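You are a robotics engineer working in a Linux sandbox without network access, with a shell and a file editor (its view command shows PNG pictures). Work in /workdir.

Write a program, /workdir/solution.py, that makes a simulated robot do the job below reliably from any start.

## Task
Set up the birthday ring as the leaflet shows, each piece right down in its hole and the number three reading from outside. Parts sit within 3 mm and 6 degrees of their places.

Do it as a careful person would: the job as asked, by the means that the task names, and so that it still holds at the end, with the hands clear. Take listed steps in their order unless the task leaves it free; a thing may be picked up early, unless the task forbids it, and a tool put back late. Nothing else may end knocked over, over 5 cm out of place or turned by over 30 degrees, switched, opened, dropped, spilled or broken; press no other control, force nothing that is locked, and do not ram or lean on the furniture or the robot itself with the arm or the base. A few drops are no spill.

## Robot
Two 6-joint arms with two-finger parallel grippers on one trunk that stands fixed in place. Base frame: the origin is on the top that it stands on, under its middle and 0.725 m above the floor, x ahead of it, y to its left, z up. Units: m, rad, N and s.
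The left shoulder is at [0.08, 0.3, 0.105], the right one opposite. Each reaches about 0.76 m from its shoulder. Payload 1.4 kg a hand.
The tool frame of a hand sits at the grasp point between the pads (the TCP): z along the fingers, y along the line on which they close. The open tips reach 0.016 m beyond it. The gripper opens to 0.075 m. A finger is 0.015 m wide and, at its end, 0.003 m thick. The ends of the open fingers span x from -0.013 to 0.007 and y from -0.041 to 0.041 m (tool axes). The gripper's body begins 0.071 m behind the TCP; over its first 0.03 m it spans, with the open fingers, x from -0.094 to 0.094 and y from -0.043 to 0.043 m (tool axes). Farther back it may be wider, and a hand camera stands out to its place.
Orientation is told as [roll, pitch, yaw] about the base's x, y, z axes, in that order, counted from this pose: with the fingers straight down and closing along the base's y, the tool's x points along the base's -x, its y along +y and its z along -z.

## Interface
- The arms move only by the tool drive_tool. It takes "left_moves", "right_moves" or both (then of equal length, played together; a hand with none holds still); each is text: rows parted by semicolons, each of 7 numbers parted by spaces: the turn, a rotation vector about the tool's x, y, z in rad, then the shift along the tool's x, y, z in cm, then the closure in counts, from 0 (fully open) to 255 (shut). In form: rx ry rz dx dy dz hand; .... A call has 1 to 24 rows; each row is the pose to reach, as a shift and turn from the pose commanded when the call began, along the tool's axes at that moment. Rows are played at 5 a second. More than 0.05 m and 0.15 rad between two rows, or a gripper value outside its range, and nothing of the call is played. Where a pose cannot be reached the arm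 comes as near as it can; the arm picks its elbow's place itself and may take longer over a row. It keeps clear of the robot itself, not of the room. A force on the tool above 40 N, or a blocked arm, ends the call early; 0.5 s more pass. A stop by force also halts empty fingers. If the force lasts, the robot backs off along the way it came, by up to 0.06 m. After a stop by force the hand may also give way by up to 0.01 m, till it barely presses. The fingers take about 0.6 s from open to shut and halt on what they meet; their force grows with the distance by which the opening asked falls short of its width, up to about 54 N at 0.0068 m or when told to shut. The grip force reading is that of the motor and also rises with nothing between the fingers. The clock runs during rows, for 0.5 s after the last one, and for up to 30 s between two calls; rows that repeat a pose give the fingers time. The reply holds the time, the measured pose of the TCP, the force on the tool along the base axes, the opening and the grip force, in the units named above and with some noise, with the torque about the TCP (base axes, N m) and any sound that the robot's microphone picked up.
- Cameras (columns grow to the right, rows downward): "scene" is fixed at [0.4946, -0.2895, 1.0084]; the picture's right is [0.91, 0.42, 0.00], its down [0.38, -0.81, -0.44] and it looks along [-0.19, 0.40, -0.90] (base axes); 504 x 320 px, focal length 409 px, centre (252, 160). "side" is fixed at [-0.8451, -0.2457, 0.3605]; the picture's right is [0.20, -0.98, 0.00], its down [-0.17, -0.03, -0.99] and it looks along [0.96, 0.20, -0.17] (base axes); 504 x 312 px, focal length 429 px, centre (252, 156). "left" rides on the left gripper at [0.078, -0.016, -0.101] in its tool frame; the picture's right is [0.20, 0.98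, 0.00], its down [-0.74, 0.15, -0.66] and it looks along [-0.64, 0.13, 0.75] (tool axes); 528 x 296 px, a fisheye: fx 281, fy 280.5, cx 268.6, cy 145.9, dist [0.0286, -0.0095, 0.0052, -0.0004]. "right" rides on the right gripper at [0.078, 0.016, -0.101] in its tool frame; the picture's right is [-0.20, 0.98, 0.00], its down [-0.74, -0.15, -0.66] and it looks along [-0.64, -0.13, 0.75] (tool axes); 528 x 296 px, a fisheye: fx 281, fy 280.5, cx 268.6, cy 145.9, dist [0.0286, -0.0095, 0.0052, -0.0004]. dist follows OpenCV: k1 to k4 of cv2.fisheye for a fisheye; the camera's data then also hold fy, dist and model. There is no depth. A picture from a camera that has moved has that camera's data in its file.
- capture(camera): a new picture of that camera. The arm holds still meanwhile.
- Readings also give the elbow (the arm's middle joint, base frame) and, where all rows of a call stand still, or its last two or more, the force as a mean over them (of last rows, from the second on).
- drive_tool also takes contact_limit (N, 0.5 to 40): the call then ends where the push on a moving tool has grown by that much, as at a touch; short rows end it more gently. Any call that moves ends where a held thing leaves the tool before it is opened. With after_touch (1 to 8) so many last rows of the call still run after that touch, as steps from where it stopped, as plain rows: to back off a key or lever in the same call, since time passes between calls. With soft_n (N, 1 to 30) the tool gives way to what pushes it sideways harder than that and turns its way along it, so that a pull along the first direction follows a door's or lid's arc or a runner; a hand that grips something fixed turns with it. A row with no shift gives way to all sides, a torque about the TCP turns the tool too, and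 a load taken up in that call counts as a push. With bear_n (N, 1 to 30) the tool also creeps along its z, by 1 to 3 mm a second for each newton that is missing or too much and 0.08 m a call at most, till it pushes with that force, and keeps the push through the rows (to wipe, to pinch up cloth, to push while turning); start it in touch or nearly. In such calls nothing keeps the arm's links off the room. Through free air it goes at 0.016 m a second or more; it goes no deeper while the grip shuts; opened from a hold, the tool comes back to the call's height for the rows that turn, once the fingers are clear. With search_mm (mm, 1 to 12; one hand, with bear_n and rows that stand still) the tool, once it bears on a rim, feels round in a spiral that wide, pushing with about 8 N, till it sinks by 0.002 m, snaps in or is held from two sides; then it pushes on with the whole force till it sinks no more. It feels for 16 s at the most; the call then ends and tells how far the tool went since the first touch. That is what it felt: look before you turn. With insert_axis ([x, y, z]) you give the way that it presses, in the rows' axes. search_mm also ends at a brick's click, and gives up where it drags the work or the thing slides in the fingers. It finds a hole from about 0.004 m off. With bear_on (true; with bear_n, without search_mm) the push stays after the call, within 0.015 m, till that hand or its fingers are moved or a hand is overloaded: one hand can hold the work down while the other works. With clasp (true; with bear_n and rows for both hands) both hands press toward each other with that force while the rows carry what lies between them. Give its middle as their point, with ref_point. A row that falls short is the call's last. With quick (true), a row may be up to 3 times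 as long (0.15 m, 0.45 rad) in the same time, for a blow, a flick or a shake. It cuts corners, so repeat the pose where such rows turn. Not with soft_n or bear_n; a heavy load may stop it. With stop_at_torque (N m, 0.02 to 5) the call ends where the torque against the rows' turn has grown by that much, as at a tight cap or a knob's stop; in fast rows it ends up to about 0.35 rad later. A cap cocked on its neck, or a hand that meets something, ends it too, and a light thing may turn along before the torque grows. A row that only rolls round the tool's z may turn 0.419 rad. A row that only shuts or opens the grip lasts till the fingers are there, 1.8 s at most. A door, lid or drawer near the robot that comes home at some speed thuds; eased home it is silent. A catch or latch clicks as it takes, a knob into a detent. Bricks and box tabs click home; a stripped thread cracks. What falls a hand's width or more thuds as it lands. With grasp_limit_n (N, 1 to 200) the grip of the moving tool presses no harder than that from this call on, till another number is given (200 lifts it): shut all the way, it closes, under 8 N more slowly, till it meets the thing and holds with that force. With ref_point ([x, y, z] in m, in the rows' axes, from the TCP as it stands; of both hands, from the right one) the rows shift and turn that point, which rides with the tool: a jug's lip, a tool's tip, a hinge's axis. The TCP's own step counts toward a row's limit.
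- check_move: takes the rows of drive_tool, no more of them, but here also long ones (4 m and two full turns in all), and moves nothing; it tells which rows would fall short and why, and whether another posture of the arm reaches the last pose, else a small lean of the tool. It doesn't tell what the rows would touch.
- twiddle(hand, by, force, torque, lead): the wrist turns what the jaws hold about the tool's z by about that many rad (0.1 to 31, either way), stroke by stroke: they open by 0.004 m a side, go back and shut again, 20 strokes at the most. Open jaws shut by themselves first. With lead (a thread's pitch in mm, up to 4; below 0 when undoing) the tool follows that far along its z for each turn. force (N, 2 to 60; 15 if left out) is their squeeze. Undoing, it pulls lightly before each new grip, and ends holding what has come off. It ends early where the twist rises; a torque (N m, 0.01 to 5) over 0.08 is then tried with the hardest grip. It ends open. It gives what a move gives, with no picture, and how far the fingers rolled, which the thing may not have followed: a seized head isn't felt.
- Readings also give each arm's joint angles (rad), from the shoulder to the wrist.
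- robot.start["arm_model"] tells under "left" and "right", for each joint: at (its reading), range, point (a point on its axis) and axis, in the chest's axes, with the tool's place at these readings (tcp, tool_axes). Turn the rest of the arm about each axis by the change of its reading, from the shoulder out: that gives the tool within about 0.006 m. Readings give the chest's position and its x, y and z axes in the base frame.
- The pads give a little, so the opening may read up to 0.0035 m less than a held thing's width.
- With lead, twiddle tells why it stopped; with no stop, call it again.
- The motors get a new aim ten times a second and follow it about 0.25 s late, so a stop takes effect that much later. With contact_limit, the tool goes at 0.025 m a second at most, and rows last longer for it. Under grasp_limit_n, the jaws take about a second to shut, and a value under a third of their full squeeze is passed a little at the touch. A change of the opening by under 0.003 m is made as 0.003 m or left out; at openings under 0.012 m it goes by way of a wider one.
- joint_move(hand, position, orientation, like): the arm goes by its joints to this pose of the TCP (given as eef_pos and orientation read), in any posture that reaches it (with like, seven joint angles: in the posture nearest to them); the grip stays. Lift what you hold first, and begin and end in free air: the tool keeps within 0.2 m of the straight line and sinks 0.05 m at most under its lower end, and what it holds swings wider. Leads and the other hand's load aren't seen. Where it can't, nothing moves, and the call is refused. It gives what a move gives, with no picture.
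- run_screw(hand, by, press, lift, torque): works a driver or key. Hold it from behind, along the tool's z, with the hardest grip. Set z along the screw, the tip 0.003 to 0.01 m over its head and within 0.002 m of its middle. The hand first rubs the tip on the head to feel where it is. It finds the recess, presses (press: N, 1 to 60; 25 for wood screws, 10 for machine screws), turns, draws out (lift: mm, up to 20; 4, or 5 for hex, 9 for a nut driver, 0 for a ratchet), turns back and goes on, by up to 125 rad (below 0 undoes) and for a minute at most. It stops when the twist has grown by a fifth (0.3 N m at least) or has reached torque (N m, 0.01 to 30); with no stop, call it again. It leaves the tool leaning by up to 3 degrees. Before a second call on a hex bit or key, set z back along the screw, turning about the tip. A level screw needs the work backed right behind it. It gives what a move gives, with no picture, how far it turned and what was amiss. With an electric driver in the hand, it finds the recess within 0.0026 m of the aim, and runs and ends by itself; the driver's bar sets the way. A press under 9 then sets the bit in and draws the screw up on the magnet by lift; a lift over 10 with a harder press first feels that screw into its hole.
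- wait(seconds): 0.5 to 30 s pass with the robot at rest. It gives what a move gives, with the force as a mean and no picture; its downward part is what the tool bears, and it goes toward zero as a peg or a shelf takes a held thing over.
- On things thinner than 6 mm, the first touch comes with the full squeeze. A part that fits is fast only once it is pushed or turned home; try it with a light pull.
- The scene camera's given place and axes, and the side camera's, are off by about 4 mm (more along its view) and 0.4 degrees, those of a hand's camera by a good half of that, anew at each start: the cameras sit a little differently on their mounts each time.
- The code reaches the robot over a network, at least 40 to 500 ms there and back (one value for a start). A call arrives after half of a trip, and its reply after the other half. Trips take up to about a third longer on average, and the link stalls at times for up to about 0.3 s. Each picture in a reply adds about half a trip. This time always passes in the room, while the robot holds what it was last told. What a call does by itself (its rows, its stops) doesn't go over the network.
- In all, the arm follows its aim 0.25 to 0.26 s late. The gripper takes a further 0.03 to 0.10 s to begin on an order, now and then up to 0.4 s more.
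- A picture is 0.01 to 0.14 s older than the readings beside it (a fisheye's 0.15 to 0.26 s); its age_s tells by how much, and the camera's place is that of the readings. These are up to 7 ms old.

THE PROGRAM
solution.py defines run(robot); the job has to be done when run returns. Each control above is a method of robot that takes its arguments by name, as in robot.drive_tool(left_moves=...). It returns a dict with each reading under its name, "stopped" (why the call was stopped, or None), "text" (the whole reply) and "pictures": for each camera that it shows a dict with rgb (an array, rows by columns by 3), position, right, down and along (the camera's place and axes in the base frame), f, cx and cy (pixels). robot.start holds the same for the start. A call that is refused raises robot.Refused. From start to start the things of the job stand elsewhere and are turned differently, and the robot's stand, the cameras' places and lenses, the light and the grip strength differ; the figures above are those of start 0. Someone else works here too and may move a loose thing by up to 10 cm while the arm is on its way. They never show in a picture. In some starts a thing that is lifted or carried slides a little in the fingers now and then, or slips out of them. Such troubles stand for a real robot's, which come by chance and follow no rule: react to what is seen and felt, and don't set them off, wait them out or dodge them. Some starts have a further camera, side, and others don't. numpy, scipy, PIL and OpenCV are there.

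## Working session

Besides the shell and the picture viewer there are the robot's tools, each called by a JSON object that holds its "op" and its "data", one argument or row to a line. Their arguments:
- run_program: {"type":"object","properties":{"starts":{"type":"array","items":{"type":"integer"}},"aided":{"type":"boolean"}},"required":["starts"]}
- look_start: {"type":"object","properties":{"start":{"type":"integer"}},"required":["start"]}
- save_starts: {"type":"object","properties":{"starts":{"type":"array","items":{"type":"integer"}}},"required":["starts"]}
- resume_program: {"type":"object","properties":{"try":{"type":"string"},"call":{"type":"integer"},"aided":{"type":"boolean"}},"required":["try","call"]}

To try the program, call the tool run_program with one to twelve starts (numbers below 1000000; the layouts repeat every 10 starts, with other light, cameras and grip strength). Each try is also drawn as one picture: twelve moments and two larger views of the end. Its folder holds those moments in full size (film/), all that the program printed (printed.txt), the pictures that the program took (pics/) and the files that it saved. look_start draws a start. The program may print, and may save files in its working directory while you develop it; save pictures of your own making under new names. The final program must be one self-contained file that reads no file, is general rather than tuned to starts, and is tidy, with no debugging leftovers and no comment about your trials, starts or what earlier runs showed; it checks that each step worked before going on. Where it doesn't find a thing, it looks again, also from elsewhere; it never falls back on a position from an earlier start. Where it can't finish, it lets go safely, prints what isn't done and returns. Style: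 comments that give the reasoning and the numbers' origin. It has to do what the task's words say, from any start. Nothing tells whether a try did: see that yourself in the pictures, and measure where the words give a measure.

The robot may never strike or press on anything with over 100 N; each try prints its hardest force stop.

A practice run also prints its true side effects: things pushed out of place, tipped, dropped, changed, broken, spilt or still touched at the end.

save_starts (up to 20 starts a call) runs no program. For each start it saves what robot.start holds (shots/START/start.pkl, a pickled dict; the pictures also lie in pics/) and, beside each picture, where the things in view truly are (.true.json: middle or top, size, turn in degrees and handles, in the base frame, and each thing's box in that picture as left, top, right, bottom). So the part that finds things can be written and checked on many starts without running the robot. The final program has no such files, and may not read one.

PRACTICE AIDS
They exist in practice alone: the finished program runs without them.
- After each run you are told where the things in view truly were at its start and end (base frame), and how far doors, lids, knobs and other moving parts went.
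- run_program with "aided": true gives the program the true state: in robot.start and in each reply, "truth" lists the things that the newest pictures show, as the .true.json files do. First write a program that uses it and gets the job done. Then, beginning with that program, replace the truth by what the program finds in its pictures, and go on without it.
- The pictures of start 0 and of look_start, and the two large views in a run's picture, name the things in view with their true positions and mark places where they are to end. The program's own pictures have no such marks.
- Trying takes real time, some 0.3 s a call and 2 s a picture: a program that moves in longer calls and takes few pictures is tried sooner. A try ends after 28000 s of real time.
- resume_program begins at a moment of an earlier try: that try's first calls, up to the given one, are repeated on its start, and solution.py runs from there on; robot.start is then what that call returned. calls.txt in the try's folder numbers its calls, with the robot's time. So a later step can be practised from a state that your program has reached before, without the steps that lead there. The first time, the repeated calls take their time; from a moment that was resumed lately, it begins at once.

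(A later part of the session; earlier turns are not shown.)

```bash
cd /workdir && wc -l src/*.py dev/*.py && cat src/10_base.py src/20_ring.py
```

```text
   226 src/10_base.py
    60 src/20_ring.py
   102 src/25_shapes.py
    32 src/26_kinds.py
    90 src/27_fit.py
   127 src/28_find.py
    47 src/30_hand.py
   251 src/40_arm.py
    94 src/45_plan.py
   599 src/50_job.py
    19 dev/a1.py
    32 dev/a2.py
    20 dev/a3.py
     9 dev/cam.py
    15 dev/devlog.py
    40 dev/dims.py
    27 dev/e1.py
    26 dev/e2.py
    20 dev/e3.py
    23 dev/e4.py
    39 dev/e5.py
    86 dev/e6.py
    25 dev/e7.py
    17 dev/f1.py
    27 dev/f2.py
    76 dev/fit.py
    18 dev/fr.py
    24 dev/held.py
    69 dev/lib.py
    26 dev/main.py
    17 dev/mont.py
    17 dev/scan.py
    44 dev/tools.py
    24 dev/truthcal.py
  2368 total
from itertools import product

import cv2
import numpy as np
from scipy.spatial import ConvexHull, cKDTree
from scipy.spatial.transform import Rotation

UP = np.array([0.0, 0.0, 1.0])
deg = np.radians


class Trouble(Exception):
    """A step did not work; the text says what was seen or felt."""


# ---------------------------------------------------------------- geometry

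def rot(vector):
    return cv2.Rodrigues(np.asarray(vector, float))[0]


def rotvec(matrix):
    return Rotation.from_matrix(matrix).as_rotvec()


def unit(v):
    return v / np.maximum(np.linalg.norm(v, axis=-1, keepdims=True), 1e-12)


def wrap(angle, period=2 * np.pi):
    return (angle + period / 2) % period - period / 2


def heading(angle):
    return np.array([np.cos(angle), np.sin(angle), 0.0])


def bearing(v):
    return np.arctan2(v[1], v[0])


def frame(position, axes=np.eye(3)):
    pose = np.eye(4)
    pose[:3, :3], pose[:3, 3] = axes, position
    return pose


def inv(pose):
    return frame(-pose[:3, :3].T @ pose[:3, 3], pose[:3, :3].T)


def apply(pose, points):
    return points @ pose[:3, :3].T + pose[:3, 3]


def each(poses, points):
    """The points at each of many poses."""
    return points @ poses[:, :3, :3].transpose(0, 2, 1) + poses[:, None, :3, 3]


def nudge(step):
    """A small motion from its six numbers: the shift, then the turn."""
    return frame(step[:3], rot(step[3:]))


def gap(start, end):
    """The six numbers that lead from one pose to another, in the first one's axes."""
    between = inv(start) @ end
    return np.r_[between[:3, 3], rotvec(between[:3, :3])]


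def shifted(pose, by):
    return frame(by) @ pose


def upright(position, yaw=0.0):
    return frame(position, rot(yaw * UP))


def lean(pose):
    """The angle between a pose's z and the vertical."""
    return np.arccos(np.clip(pose[2, 2], -1, 1))


FINGERS_DOWN = np.diag([-1.0, 1.0, -1.0])


def hand_pose(position, yaw, tilt):
    """Fingers down and swung forward by tilt; forward is yaw, the camera is behind."""
    return frame(position, rot(yaw * UP) @ rot([0, -tilt, 0]) @ FINGERS_DOWN)


def forward(hand):
    """The yaw of a hand's pose."""
    return bearing(np.cross(hand[:3, 1], UP))


# ---------------------------------------------------------------- pictures

class View:
    """One picture with its lens and the best known pose of its camera."""

    def __init__(self, picture):
        self.lens = picture
        axes = np.array([picture["right"], picture["down"], picture["along"]]).T
        self.pose = frame(picture["position"], Rotation.from_matrix(axes).as_matrix())
        self.rgb = np.ascontiguousarray(picture["rgb"])
        self.height, self.width = self.rgb.shape[:2]
        # A lens blurs light, not grey values: edges keep their place only in linear light.
        self.light = cv2.GaussianBlur((self.rgb / np.float32(255)) ** 2.2, (0, 0), 0.6)
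        self.tints = tint_maps(self.rgb)
        self.free = np.ones((self.height, self.width), bool)     # not hidden by the hand
        self.fisheye = picture.get("model") == "fisheye"
        self.focal = np.array([picture["f"], picture.get("fy", picture["f"])])
        self.centre = np.array([picture["cx"], picture["cy"]]) - 0.5

    def bend(self, angle):
        k, square = self.lens["dist"], angle * angle
        return angle * (1 + square * (k[0] + square * (k[1] + square * (k[2] + square * k[3]))))

    def pixel(self, local):
        """Pixels of points given in the camera's own axes."""
        if self.fisheye:
            radius = np.maximum(np.hypot(local[..., 0], local[..., 1]), 1e-9)
            scale = self.bend(np.minimum(np.arctan2(radius, local[..., 2]), 1.6)) / radius
        else:
            scale = 1 / np.maximum(local[..., 2], 1e-3)
        return local[..., :2] * scale[..., None] * self.focal + self.centre

    def project(self, points):
        return self.pixel(apply(inv(self.pose), points))

    def on_level(self, pixels, height):
        """Where the rays through these pixels meet a level plane."""
        flat = (np.asarray(pixels, float) - self.centre) / self.focal
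        if self.fisheye:
            radius = np.maximum(np.linalg.norm(flat, axis=-1, keepdims=True), 1e-9)
            angle = radius.copy()
            for _ in range(4):
                angle += radius - self.bend(angle)
            ray = np.concatenate([flat / radius * np.sin(angle), np.cos(angle)], -1)
        else:
            ray = np.concatenate([flat, np.ones_like(flat[..., :1])], -1)
        ray = ray @ self.pose[:3, :3].T
        eye = self.pose[:3, 3]
        return eye + ray * (height - eye[2]) / np.minimum(ray[..., 2:], -1e-3)

    def shows(self, pixels, free=None):
        column, row = np.round(pixels[..., 0]).astype(int), np.round(pixels[..., 1]).astype(int)
        inside = (column > 1) & (column < self.width - 2) & (row > 1) & (row < self.height - 2)
        free = self.free if free is None else free
        return inside & free[row.clip(0, self.height - 1), column.clip(0, self.width - 1)]


def sample(image, pixels):
    """Bilinear values of a picture at a two-dimensional array of pixels."""
    return cv2.remap(image, pixels.astype(np.float32), None, cv2.INTER_LINEAR,
                     borderMode=cv2.BORDER_REPLICATE)


def hull_mask(view, pixel_sets, grow=0):
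    """The pixels that the convex hulls of these point sets cover."""
    mask = np.zeros((view.height, view.width), np.uint8)
    for pixels in pixel_sets:
        hull = cv2.convexHull(np.round(pixels.clip(-2000, 2000) * 16).astype(np.int32))
        cv2.fillConvexPoly(mask, hull, 1, shift=4)
    if grow:
        mask = cv2.dilate(mask, cv2.getStructuringElement(cv2.MORPH_ELLIPSE, (2 * grow + 1,) * 2))
    return mask > 0


def profiles(view, pixels, normals, reach):
    """Colours across an outline, at half-pixel steps from inside to outside."""
    steps = np.arange(-reach - 1.5, reach + 1.51, 0.5)
    line = pixels[:, None] + steps[None, :, None] * normals[:, None]
    along = np.c_[-normals[:, 1], normals[:, 0]][:, None] * 0.7
    return steps, sum(sample(view.light, line + k * along) for k in (-1, 0, 1)) / 3


def peak(steps, strength, rank=None):
    """Place (to a fraction of a step) and height of each row's best local maximum."""
    middle = strength[:, 1:-1]
    is_peak = (middle >= strength[:, :-2]) & (middle >= strength[:, 2:])
    rank = middle if rank is None else rank[:, 1:-1]
    best = np.argmax(np.where(is_peak, rank, -np.inf), axis=1)
    rows = np.arange(len(best))
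    a, b, c = (strength[rows, best + k] for k in range(3))
    fraction = np.clip(0.5 * (a - c) / np.minimum(a - 2 * b + c, -1e-9), -1, 1)
    return steps[best + 1] + 0.5 * fraction, np.where(is_peak[rows, best], b, 0.0)


# Edge errors run along an outline together, so an edge point counts as this uncertain (px),
# about three times its own scatter.
EDGE_NOISE = 0.6


def fit_to_edges(view, pose, points, edges, normals, prior, stiffness, tolerance):
    """Move a body's pose (camera axes) till its outline points lie on the edges found.

    The prior pose pulls with the given 6 x 6 information. Gives the pose, what the edges
    alone tell about it (information) and the remaining distances in pixels.
    """
    def distances(at):
        return np.sum((view.pixel(apply(at, points)) - edges) * normals, axis=1)

    information = np.zeros((6, 6))
    for _ in range(4):
        miss = distances(pose)
        slope = np.array([distances(pose @ nudge(1e-5 * e)) - miss for e in np.eye(6)]).T / 1e-5
        weight = 1 / (1 + (miss / tolerance) ** 2) / max(EDGE_NOISE, tolerance) ** 2
        information = slope.T @ (slope * weight[:, None])
        pull = slope.T @ (weight * miss) + stiffness @ gap(prior, pose)
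        pose = pose @ nudge(-np.linalg.solve(information + stiffness, pull))
    return pose, information, distances(pose)


def spread(*sigmas):
    """Information matrix of independent uncertainties."""
    return np.diag(1 / np.array(sigmas, float) ** 2)


def about(point, information):
    """The same information, where it was meant for shifts of this point and turns about it."""
    lever = np.eye(6)
    lever[:3, 3:] = -np.cross(np.eye(3), point)
    return lever.T @ information @ lever


# ---------------------------------------------------------------- the ring
# Measured from close pictures (m). The ring's frame lies on the table under its middle,
# with hole 0 on its x axis and the numbers running anticlockwise.

RING_OUTER, RING_INNER, RING_TOP, RING_BEVEL = 0.112, 0.058, 0.019, 0.003
HOLE_CIRCLE, HOLE_RADIUS = 0.085, 0.0085


def hole_frame(number):
    """A hole's mouth in the ring's frame; its x points out of the ring."""
    angle = number * np.pi / 3
    return upright(HOLE_CIRCLE * heading(angle) + RING_TOP * UP, angle)


def circle(count):
    angle = np.arange(count) * 2 * np.pi / count
    return np.c_[np.cos(angle), np.sin(angle), np.zeros(count)]


def ring_outline(eye, holes):
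    """Edge points of the top face as seen from eye, their normals out of the wood, and
    which of them belong to holes."""
    outer, inner, small = circle(180), circle(120), circle(24)
    rim = RING_OUTER * outer + RING_TOP * UP
    # The 45 degree bevel shows its lower edge, unless the view over it is flatter than that.
    steep = np.sum((rim - eye) * outer, axis=1) < eye[2] - RING_TOP
    rim -= RING_BEVEL * np.where(steep[:, None], UP, outer)
    points = [rim, RING_INNER * inner + RING_TOP * UP]
    points += [hole_frame(n)[:3, 3] + HOLE_RADIUS * small for n in holes]
    normals = np.vstack([outer, -inner] + [-small] * len(holes))
    return np.vstack(points), normals, np.arange(len(normals)) >= len(outer) + len(inner)


def image_normals(view, pose, points, normals):
    """Pixels of points on level edges, and the edges' normals in the picture."""
    pixels = view.pixel(apply(pose, points))
    along = unit(view.pixel(apply(pose, points + 1e-4 * np.cross(normals, UP))) - pixels)
    across = np.c_[-along[:, 1], along[:, 0]]
    outward = view.pixel(apply(pose, points + 1e-4 * normals)) - pixels
    return pixels, across * np.sign(np.sum(outward * across, axis=1))[:, None]


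def ring_edges(view, pose, holes, free, reach):
    """Outline points in view, the edges found across them, their normals and whether each
    edge is clear."""
    points, normals, in_hole = ring_outline(inv(pose)[:3, 3], holes)
    pixels, across = image_normals(view, pose, points, normals)
    seen = view.shows(pixels, free)
    if seen.sum() < 8:
        return points[:0], pixels[:0], across[:0], seen[:0]
    points, pixels, across, in_hole = points[seen], pixels[seen], across[seen], in_hole[seen]
    steps, colours = profiles(view, pixels, across, reach)
    change = (colours[:, 4:] - colours[:, :-4]) / (colours.mean(axis=1, keepdims=True) + 0.05)
    # Holes are darker than the wood. The rims may be as bright as the table, but are redder.
    darker, redder = -change.mean(axis=2), change[..., 2] - change[..., 0]
    offset, strength = peak(steps[2:-2], np.where(in_hole[:, None], darker, np.hypot(darker, 2 * redder)))
    edges = pixels + offset[:, None] * across
    return points, edges, across, (strength > 0.12) & view.shows(edges, free)
```

```bash
cd /workdir && cat src/40_arm.py src/45_plan.py
```

```text
# ---------------------------------------------------------------- an arm

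JOINTS = [0, 1, 3, 4, 5, 6]          # the third entry of the seven is a dummy
FULL_OPENING = 0.075
ROWS_PER_CALL = 24


def closure_for(opening):
    return int(round(255 * (1 - min(opening, FULL_OPENING) / FULL_OPENING)))


class Chain:
    """Kinematics from robot.start["arm_model"]."""

    def __init__(self, model, chest):
        self.home = np.array(model["at"])[JOINTS]
        self.low, self.high = np.array(model["range"])[JOINTS].T
        self.points = np.array(model["point"])[JOINTS] + chest
        self.axes = unit(np.array(model["axis"])[JOINTS])
        self.tool = frame(np.array(model["tcp"]) + chest,
                          Rotation.from_matrix(np.array(model["tool_axes"]).T).as_matrix())

    def forward(self, angles):
        """The tool's pose, and a point on each joint with its axis."""
        moved, points, axes = np.eye(4), [], []
        for point, axis, turn in zip(self.points, self.axes, angles - self.home):
            points.append(apply(moved, point))
            axes.append(moved[:3, :3] @ axis)
            turned = rot(axis * turn)
            moved = moved @ frame(point - turned @ point, turned)
        return moved @ self.tool, np.array(points), np.array(axes)

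    def solve(self, goal, angles=None, margin=0.0):
        """Joint angles for a tool pose, that far from their limits, or None."""
        if angles is None:
            angles = self.home.copy()
            turn = bearing(goal[:3, 3] - self.points[0]) - bearing(self.points[5] - self.points[0])
            angles[0] += self.axes[0, 2] * wrap(turn)
        for _ in range(30):
            pose, points, axes = self.forward(angles)
            error = np.r_[goal[:3, 3] - pose[:3, 3],
                          0.3 * cv2.Rodrigues(goal[:3, :3] @ pose[:3, :3].T)[0].ravel()]
            if np.linalg.norm(error) < 2e-5:
                return angles
            slope = np.vstack([np.cross(axes, pose[:3, 3] - points).T, 0.3 * axes.T])
            step = np.linalg.solve(slope.T @ slope + 2e-5 * np.eye(6), slope.T @ error)
            step *= min(1.0, 0.5 / np.abs(step).max())
            angles = np.clip(angles + step, self.low + margin, self.high - margin)
        return None


class Arm:
    """Moves a hand by true poses. The readings are off by the joints' zeros and their sag; these
    are learnt from every sight of the ring, which lies level on the table."""

    # Expected sizes: six joint zeros (rad), sag of shoulder, elbow and wrist (rad per m of
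    # overhang), and a shift (m) and turn (rad) of the hand for what these leave over.
    ERROR_SIZES = np.r_[deg([0.5, 1, 1, 2, 2, 2.5]), [0.03] * 3, [0.002] * 3, [deg(0.3)] * 3]

    def __init__(self, robot, side):
        self.robot, self.side = robot, side
        self.reply = robot.start
        self.chain = Chain(robot.start["arm_model"][side], np.array(robot.start["chest position"]))
        self.base = self.chain.points[0] * [1, 1, 0]
        self.command = self.read_pose()
        self.closure, self.lead = 0, None
        self.errors = np.zeros(len(self.ERROR_SIZES))
        self.sights = []
        self.read_mount = self.mount = inv(self.command) @ View(robot.start["pictures"][side]).pose

    def reading(self, name):
        return np.array(self.reply[f"{self.side}_{name}"])

    def read_pose(self):
        axes = Rotation.from_euler("xyz", self.reading("orientation")).as_matrix() @ FINGERS_DOWN
        return frame(self.reading("eef_pos"), axes)

    def angles(self):
        return self.reading("joint angles")[JOINTS]

    def opening(self):
        return float(self.reading("gripper_width"))

    def correction(self, angles, errors=None):
        """From the tool's pose as read to its true pose, in the tool's axes."""
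        errors = self.errors if errors is None else errors
        pose, points, axes = self.chain.forward(angles)
        overhang = np.cross(points[5] - points[1:4], -UP) @ axes[1]
        true_angles = angles + errors[:6] + np.r_[0, errors[6:9] * overhang, 0, 0]
        return inv(pose) @ self.chain.forward(true_angles)[0] @ nudge(errors[9:])

    def find_mount(self, view):
        """The camera's true pose in the tool's axes, from where it sees the fingers."""
        tool, _, share = fit_shape(view, fingers(self.opening()), "dark", inv(self.read_mount),
                                   spread(*[0.002] * 3, *[deg(0.3)] * 3), ~rail_mask(view, self.read_mount))
        if share > 0.6:
            self.mount = inv(tool)

    def pose(self):
        return self.read_pose() @ self.correction(self.angles())

    def as_read(self, pose):
        """What the readings will show when the tool truly has this pose."""
        angles = self.chain.solve(pose, self.angles())
        return pose @ inv(self.correction(self.angles() if angles is None else angles))

    def learn(self, view, ring_in_camera, information, placing):
        """Add a sight of the ring and fit the errors anew. Sights with the same placing number
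        saw the ring in the same place. Gives the ring's pose."""
        # Play in the gears, which the motors don't see, is about 0.8 mm and 0.2 degrees.
        noise = np.linalg.inv(information + spread(*[0.1] * 6)) + np.diag(np.r_[[8e-4] * 3, [deg(0.2)] * 3] ** 2)
        weight = np.linalg.cholesky(np.linalg.inv(noise)).T
        self.sights.append((view.read_tool, view.angles, ring_in_camera, weight, placing))
        del self.sights[3:-21]          # the first ones are the most varied; the last ones fit best

        def seen(sight, errors):
            return sight[0] @ self.correction(sight[1], errors) @ self.mount @ sight[2]

        count = len(self.errors)
        places = {}
        for sight in self.sights:
            ring = seen(sight, self.errors)
            places[sight[4]] = np.r_[ring[:2, 3], bearing(ring[:, 0])]
        order = list(places)

        def misses(values):
            parts = [values[:count] / self.ERROR_SIZES]
            for sight in self.sights:
                x, y, yaw = values[count + 3 * order.index(sight[4]):][:3]
                parts.append(sight[3] @ gap(upright([x, y, 0], yaw), seen(sight, values[:count])))
            return np.concatenate(parts)

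        values = np.concatenate([self.errors] + list(places.values()))
        miss = misses(values)
        slope = np.array([misses(values + 1e-5 * e) - miss for e in np.eye(len(values))]).T / 1e-5
        for _ in range(3):
            values = values - np.linalg.lstsq(slope, miss, rcond=None)[0]
            miss = misses(values)
        self.errors = values[:count]
        view.pose = view.read_tool @ self.correction(view.angles) @ self.mount
        x, y, yaw = values[count + 3 * order.index(placing):][:3]
        return upright([x, y, 0], yaw)

    def look(self):
        view = View(self.robot.capture(camera=self.side)["pictures"][self.side])
        if self.mount is self.read_mount:
            self.find_mount(view)
        view.read_tool, view.angles = view.pose @ inv(self.read_mount), self.angles()
        view.pose = view.read_tool @ self.correction(view.angles) @ self.mount
        view.free = ~hand_mask(view, self.mount, self.opening())
        return view

    def play(self, commands, closure=None, **options):
        """Send poses (as read) to the drive. Raises Trouble if the arm is stopped or can't follow."""
        self.closure = self.closure if closure is None else closure
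        shortfalls = 0
        while commands:
            rows = [row for start, end in zip([self.command] + commands, commands) for row in self.line(start, end, 1)]
            part, commands = rows[:ROWS_PER_CALL], rows[ROWS_PER_CALL:]
            steps = [gap(self.command, pose) for pose in part]
            text = "; ".join("%.5f %.5f %.5f %.4f %.4f %.4f %d" % (*s[3:], *100 * s[:3], self.closure) for s in steps)
            self.reply = self.robot.drive_tool(**{self.side + "_moves": text}, **options)
            note("heard", self.reply["text"]) if "ound" in self.reply["text"] or "heard" in self.reply["text"] else None
            read, fell_short = self.read_pose(), "out of reach" in self.reply["text"]
            # After a stop or a row that falls short, the drive counts on from where the tool is.
            self.command = read if self.reply["stopped"] or fell_short else part[-1]
            shortfalls += fell_short
            if self.reply["stopped"] or shortfalls > 3:
                raise Trouble(f"the arm was stopped: {self.reply['stopped'] or 'out of reach'}")
            if fell_short:
                note("short", [l for l in self.reply["text"].split("\n") if "reach" in l])
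                nearest = np.argmin([np.linalg.norm(gap(read, row) * [1, 1, 1, 0.3, 0.3, 0.3]) for row in part])
                commands = part[nearest + 2:] + commands

    def line(self, start, end, speed):
        """Rows along a straight line, at a share of the greatest speed allowed."""
        step = gap(start, end)
        rows = max(np.linalg.norm(step[:3]) / 0.048, np.linalg.norm(step[3:]) / 0.14) / speed
        rows = max(1, int(np.ceil(rows)))
        return [start @ nudge(step * k / rows) for k in range(1, rows + 1)]

    def move(self, *poses, speed=0.8, rest=1, closure=None, **options):
        commands = [self.command]
        for pose in poses:
            commands += self.line(commands[-1], self.as_read(pose), speed)
        self.play(commands[1:] + commands[-1:] * rest, closure, **options)

    def take_lead(self):
        """Note how far the command is ahead of the tool, which weight and friction hold back."""
        read = self.read_pose()
        self.lead = self.command[:3, 3] - read[:3, 3], frame([0, 0, 0], read[:3, :3].T @ self.command[:3, :3])

    def trace(self, poses, **options):
        """One row for each true pose, with the lead last noted."""
        self.play([shifted(self.as_read(pose) @ self.lead[1], self.lead[0]) for pose in poses], **options)

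    def follow(self, goal, speed=0.1, **options):
        """Go on from where the tool truly is."""
        self.take_lead()
        self.trace(self.line(self.pose(), goal, speed) + [goal], **options)

    def grip(self, opening, **options):
        self.play([self.command] * 3, closure_for(opening), **options)

    def radial(self, position):
        return bearing(position[:3] - self.base)

    def distance(self, position):
        return np.linalg.norm((position[:3] - self.base)[:2])

    def reaches(self, pose):
        """With 1 cm to spare for what the camera will find, and 4 degrees in every joint."""
        spare = 0.01 * (heading(self.radial(pose[:3, 3])) + UP)
        return all(self.chain.solve(self.as_read(at), margin=deg(4)) is not None for at in (pose, shifted(pose, spare)))

    def within_reach(self, pose):
        """The pose with the fingers swung outward as little as will do: that adds to the reach."""
        axis = np.cross(heading(self.radial(pose[:3, 3])), UP)
        for swing in deg(np.r_[0:61:5]):
            swung = frame(pose[:3, 3], rot(swing * axis) @ pose[:3, :3])
            if self.reaches(swung):
                return swung
        return pose

    def route(self, goal, height):
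        """Poses that lead up, round the arm's foot at this height, and down to the goal."""
        ends = []
        for pose in (self.pose(), goal):
            top = self.within_reach(shifted(pose, max(0.0, height - pose[2, 3]) * UP))
            angle = self.radial(top[:3, 3])
            ends.append((angle, upright(-rot(-angle * UP) @ self.base, -angle) @ top))
        (first_angle, first), (last_angle, last) = ends
        # The wrist can't roll through the far side, so the hand's own turn goes by way of radial.
        first_yaw, last_yaw = forward(first), forward(last)
        first_axes, last_axes = rot(-first_yaw * UP) @ first[:3, :3], rot(-last_yaw * UP) @ last[:3, :3]
        count = 1 + int(max(abs(last_angle - first_angle), abs(last_yaw - first_yaw)) / deg(12))
        poses = []
        for share in np.linspace(0, 1, count + 1):
            axes = (rot((first_yaw + share * (last_yaw - first_yaw)) * UP) @ first_axes
                    @ rot(share * rotvec(first_axes.T @ last_axes)))
            local = frame(first[:3, 3] + share * (last[:3, 3] - first[:3, 3]), axes)
            poses.append(self.within_reach(upright(self.base, first_angle + share * (last_angle - first_angle)) @ local))
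        return poses + [goal]

    def skin(self, opening):
        """Points all over the hand (tool axes): fingers, body and camera."""
        body = box((-94, 40), (-45, 45), (-71, -130))
        camera = apply(self.mount, box((-18, 18), (-18, 18), (-32, 2)))
        return np.vstack([skin(fingers(opening).parts), skin([body, camera], 0.01)])


# ---------------------------------------------------------------- choosing how to reach

# The robot's mast stands on the base frame's origin; each arm has a foot of its own.
MAST = skin([turned((52, 0), (52, 50), (38, 90)), turned((22, 90), (22, 400))], 0.01)
ARM_FOOT = skin([turned((55, 0), (55, 300))], 0.01)
TURNS = deg(np.r_[-110:111:10])          # of the hand from radial; the wrist rolls 118 degrees each way
LEAN = deg(13)


def grasp(kind, tilt):
    """The tool in the frame of an upright piece, forward along its x. The fingers pinch with
    their last few millimetres, and their back edges just pass the axis, so the camera sees it."""
    hand = hand_pose([0, 0, 0], 0, tilt)
    return shifted(hand, kind.tip * UP - apply(hand, FINGERTIP) + [0.002 + 0.005 * np.tan(tilt), 0, 0])


def crowding(arm, hand, poses, target, obstacles):
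    """A cost that grows as the hand at these poses, or its camera's line of sight to the target,
    comes near other things; zero with 15 mm to spare."""
    points = np.vstack([apply(pose, hand) for pose in poses])
    eye = (poses[0] @ arm.mount)[:3, 3]
    sight = target + np.linspace(0.1, 1, 25)[:, None] * (eye - target)
    near_hand, near_sight = (min(0.015, obstacles.query(at, distance_upper_bound=0.015)[0].min())
                             for at in (points, sight))
    return ((0.015 - near_hand) / 0.003) ** 3 + ((0.015 - near_sight) / 0.005) ** 2


def best(arm, options):
    """Of (cost, poses, choice), the cheapest that the arm reaches: (cost, choice), or None."""
    for cost, poses, choice in sorted(options, key=lambda option: option[0]):
        if all(arm.reaches(pose) for pose in poses):
            return cost, choice
    return None


def awkward(arm, pose):
    """A mild liking for a hand that points along its arm."""
    return (wrap(forward(pose) - arm.radial(pose[:3, 3])) / deg(50)) ** 2


def viewpoint(arm, hand, place, obstacles, turn=0.0, tilt=deg(15)):
    """A pose, as like the wished one as may be, from which the hand camera sees a place on the
    table clear of the fingers: 27 degrees off the tool's axis, where their tips lie at 34."""
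    options = []
    for turned_by, tilted, height in product(TURNS[1::2], deg([0, 5, 15, 25, 35]), (0.15, 0.18)):
        yaw = arm.radial(place) + turned_by
        pose = hand_pose(height * UP, yaw, tilted)
        eye = (pose @ arm.mount)[:3, 3]
        pose = shifted(pose, (place - eye) * [1, 1, 0] - eye[2] * np.tan(tilted + deg(27)) * heading(yaw))
        cost = ((turned_by - turn) / deg(30)) ** 2 + ((tilted - tilt) / deg(12)) ** 2 + 10 * height
        near = min(0.035, obstacles.query(apply(pose, hand), distance_upper_bound=0.035)[0].min())
        options.append((cost + ((0.035 - near) / 0.006) ** 3, [pose], pose))
    found = best(arm, [option for option in options if option[0] < 40])
    return None if found is None else found[1]


def plan_pick(arm, kind, piece, tilt, obstacles, yaws, twist=0.0):
    """(cost, the hand's yaw) for taking hold of an upright piece, and twisting it if need be."""
    hand, options = arm.skin(kind.opening), []
    place = piece[:3, 3]
    for yaw in yaws:
        poses = [upright(place + rise * UP, yaw + turn) @ grasp(kind, tilt)
                 for rise, turn in ((0, 0), (0.025, 0), (0, twist), (0.035, 0))]
        cost = crowding(arm, hand, poses[:3], place + 0.015 * UP, obstacles)
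        options.append((cost + awkward(arm, poses[0]), poses, yaw))
    return best(arm, options)


def leaning(mouth, spin, offset, angle=0.0):
    """A piece's pose with its foot at an offset from a mouth, leaning so that the foot's high
    side is toward the mouth's x, and spun about its own axis."""
    return mouth @ frame(offset, rot([0, -angle, 0]) @ rot(spin * UP))


def plan_place(arm, kind, held, hole, obstacles):
    """(cost, (the mouth's turn from the hole's frame, the piece's spin)) for a held piece. It leans
    toward the camera or away from it. The three is to face out of the ring; where the wrist can't
    roll so far, it goes in askew and is turned with a new grip."""
    hand, options = arm.skin(kind.width + 0.02), []
    place = hole[:3, 3]
    ahead = forward(inv(held))
    if kind.is_round:
        facings = [(arm.radial(place) + turn - ahead - bearing(hole[:, 0]), 0) for turn in TURNS]
    else:
        facings = [(np.pi / 2 + deg(askew), 2 * abs(askew)) for askew in (0, 25, -25, 45, -45, 65, -65)]
    for (facing, cost), side in product(facings, (0, np.pi)):
        turn, spin = facing + ahead + side, -ahead - side
        poses = [leaning(hole @ upright([0, 0, 0], turn), spin, height * UP, angle) @ inv(held)
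                 for height, angle in ((0, LEAN), (-kind.depth, 0), (0.025, LEAN))]
        cost += crowding(arm, hand, poses[:2], place, obstacles) + awkward(arm, poses[1])
        options.append((cost, poses, (turn, spin)))
    return best(arm, options)
```

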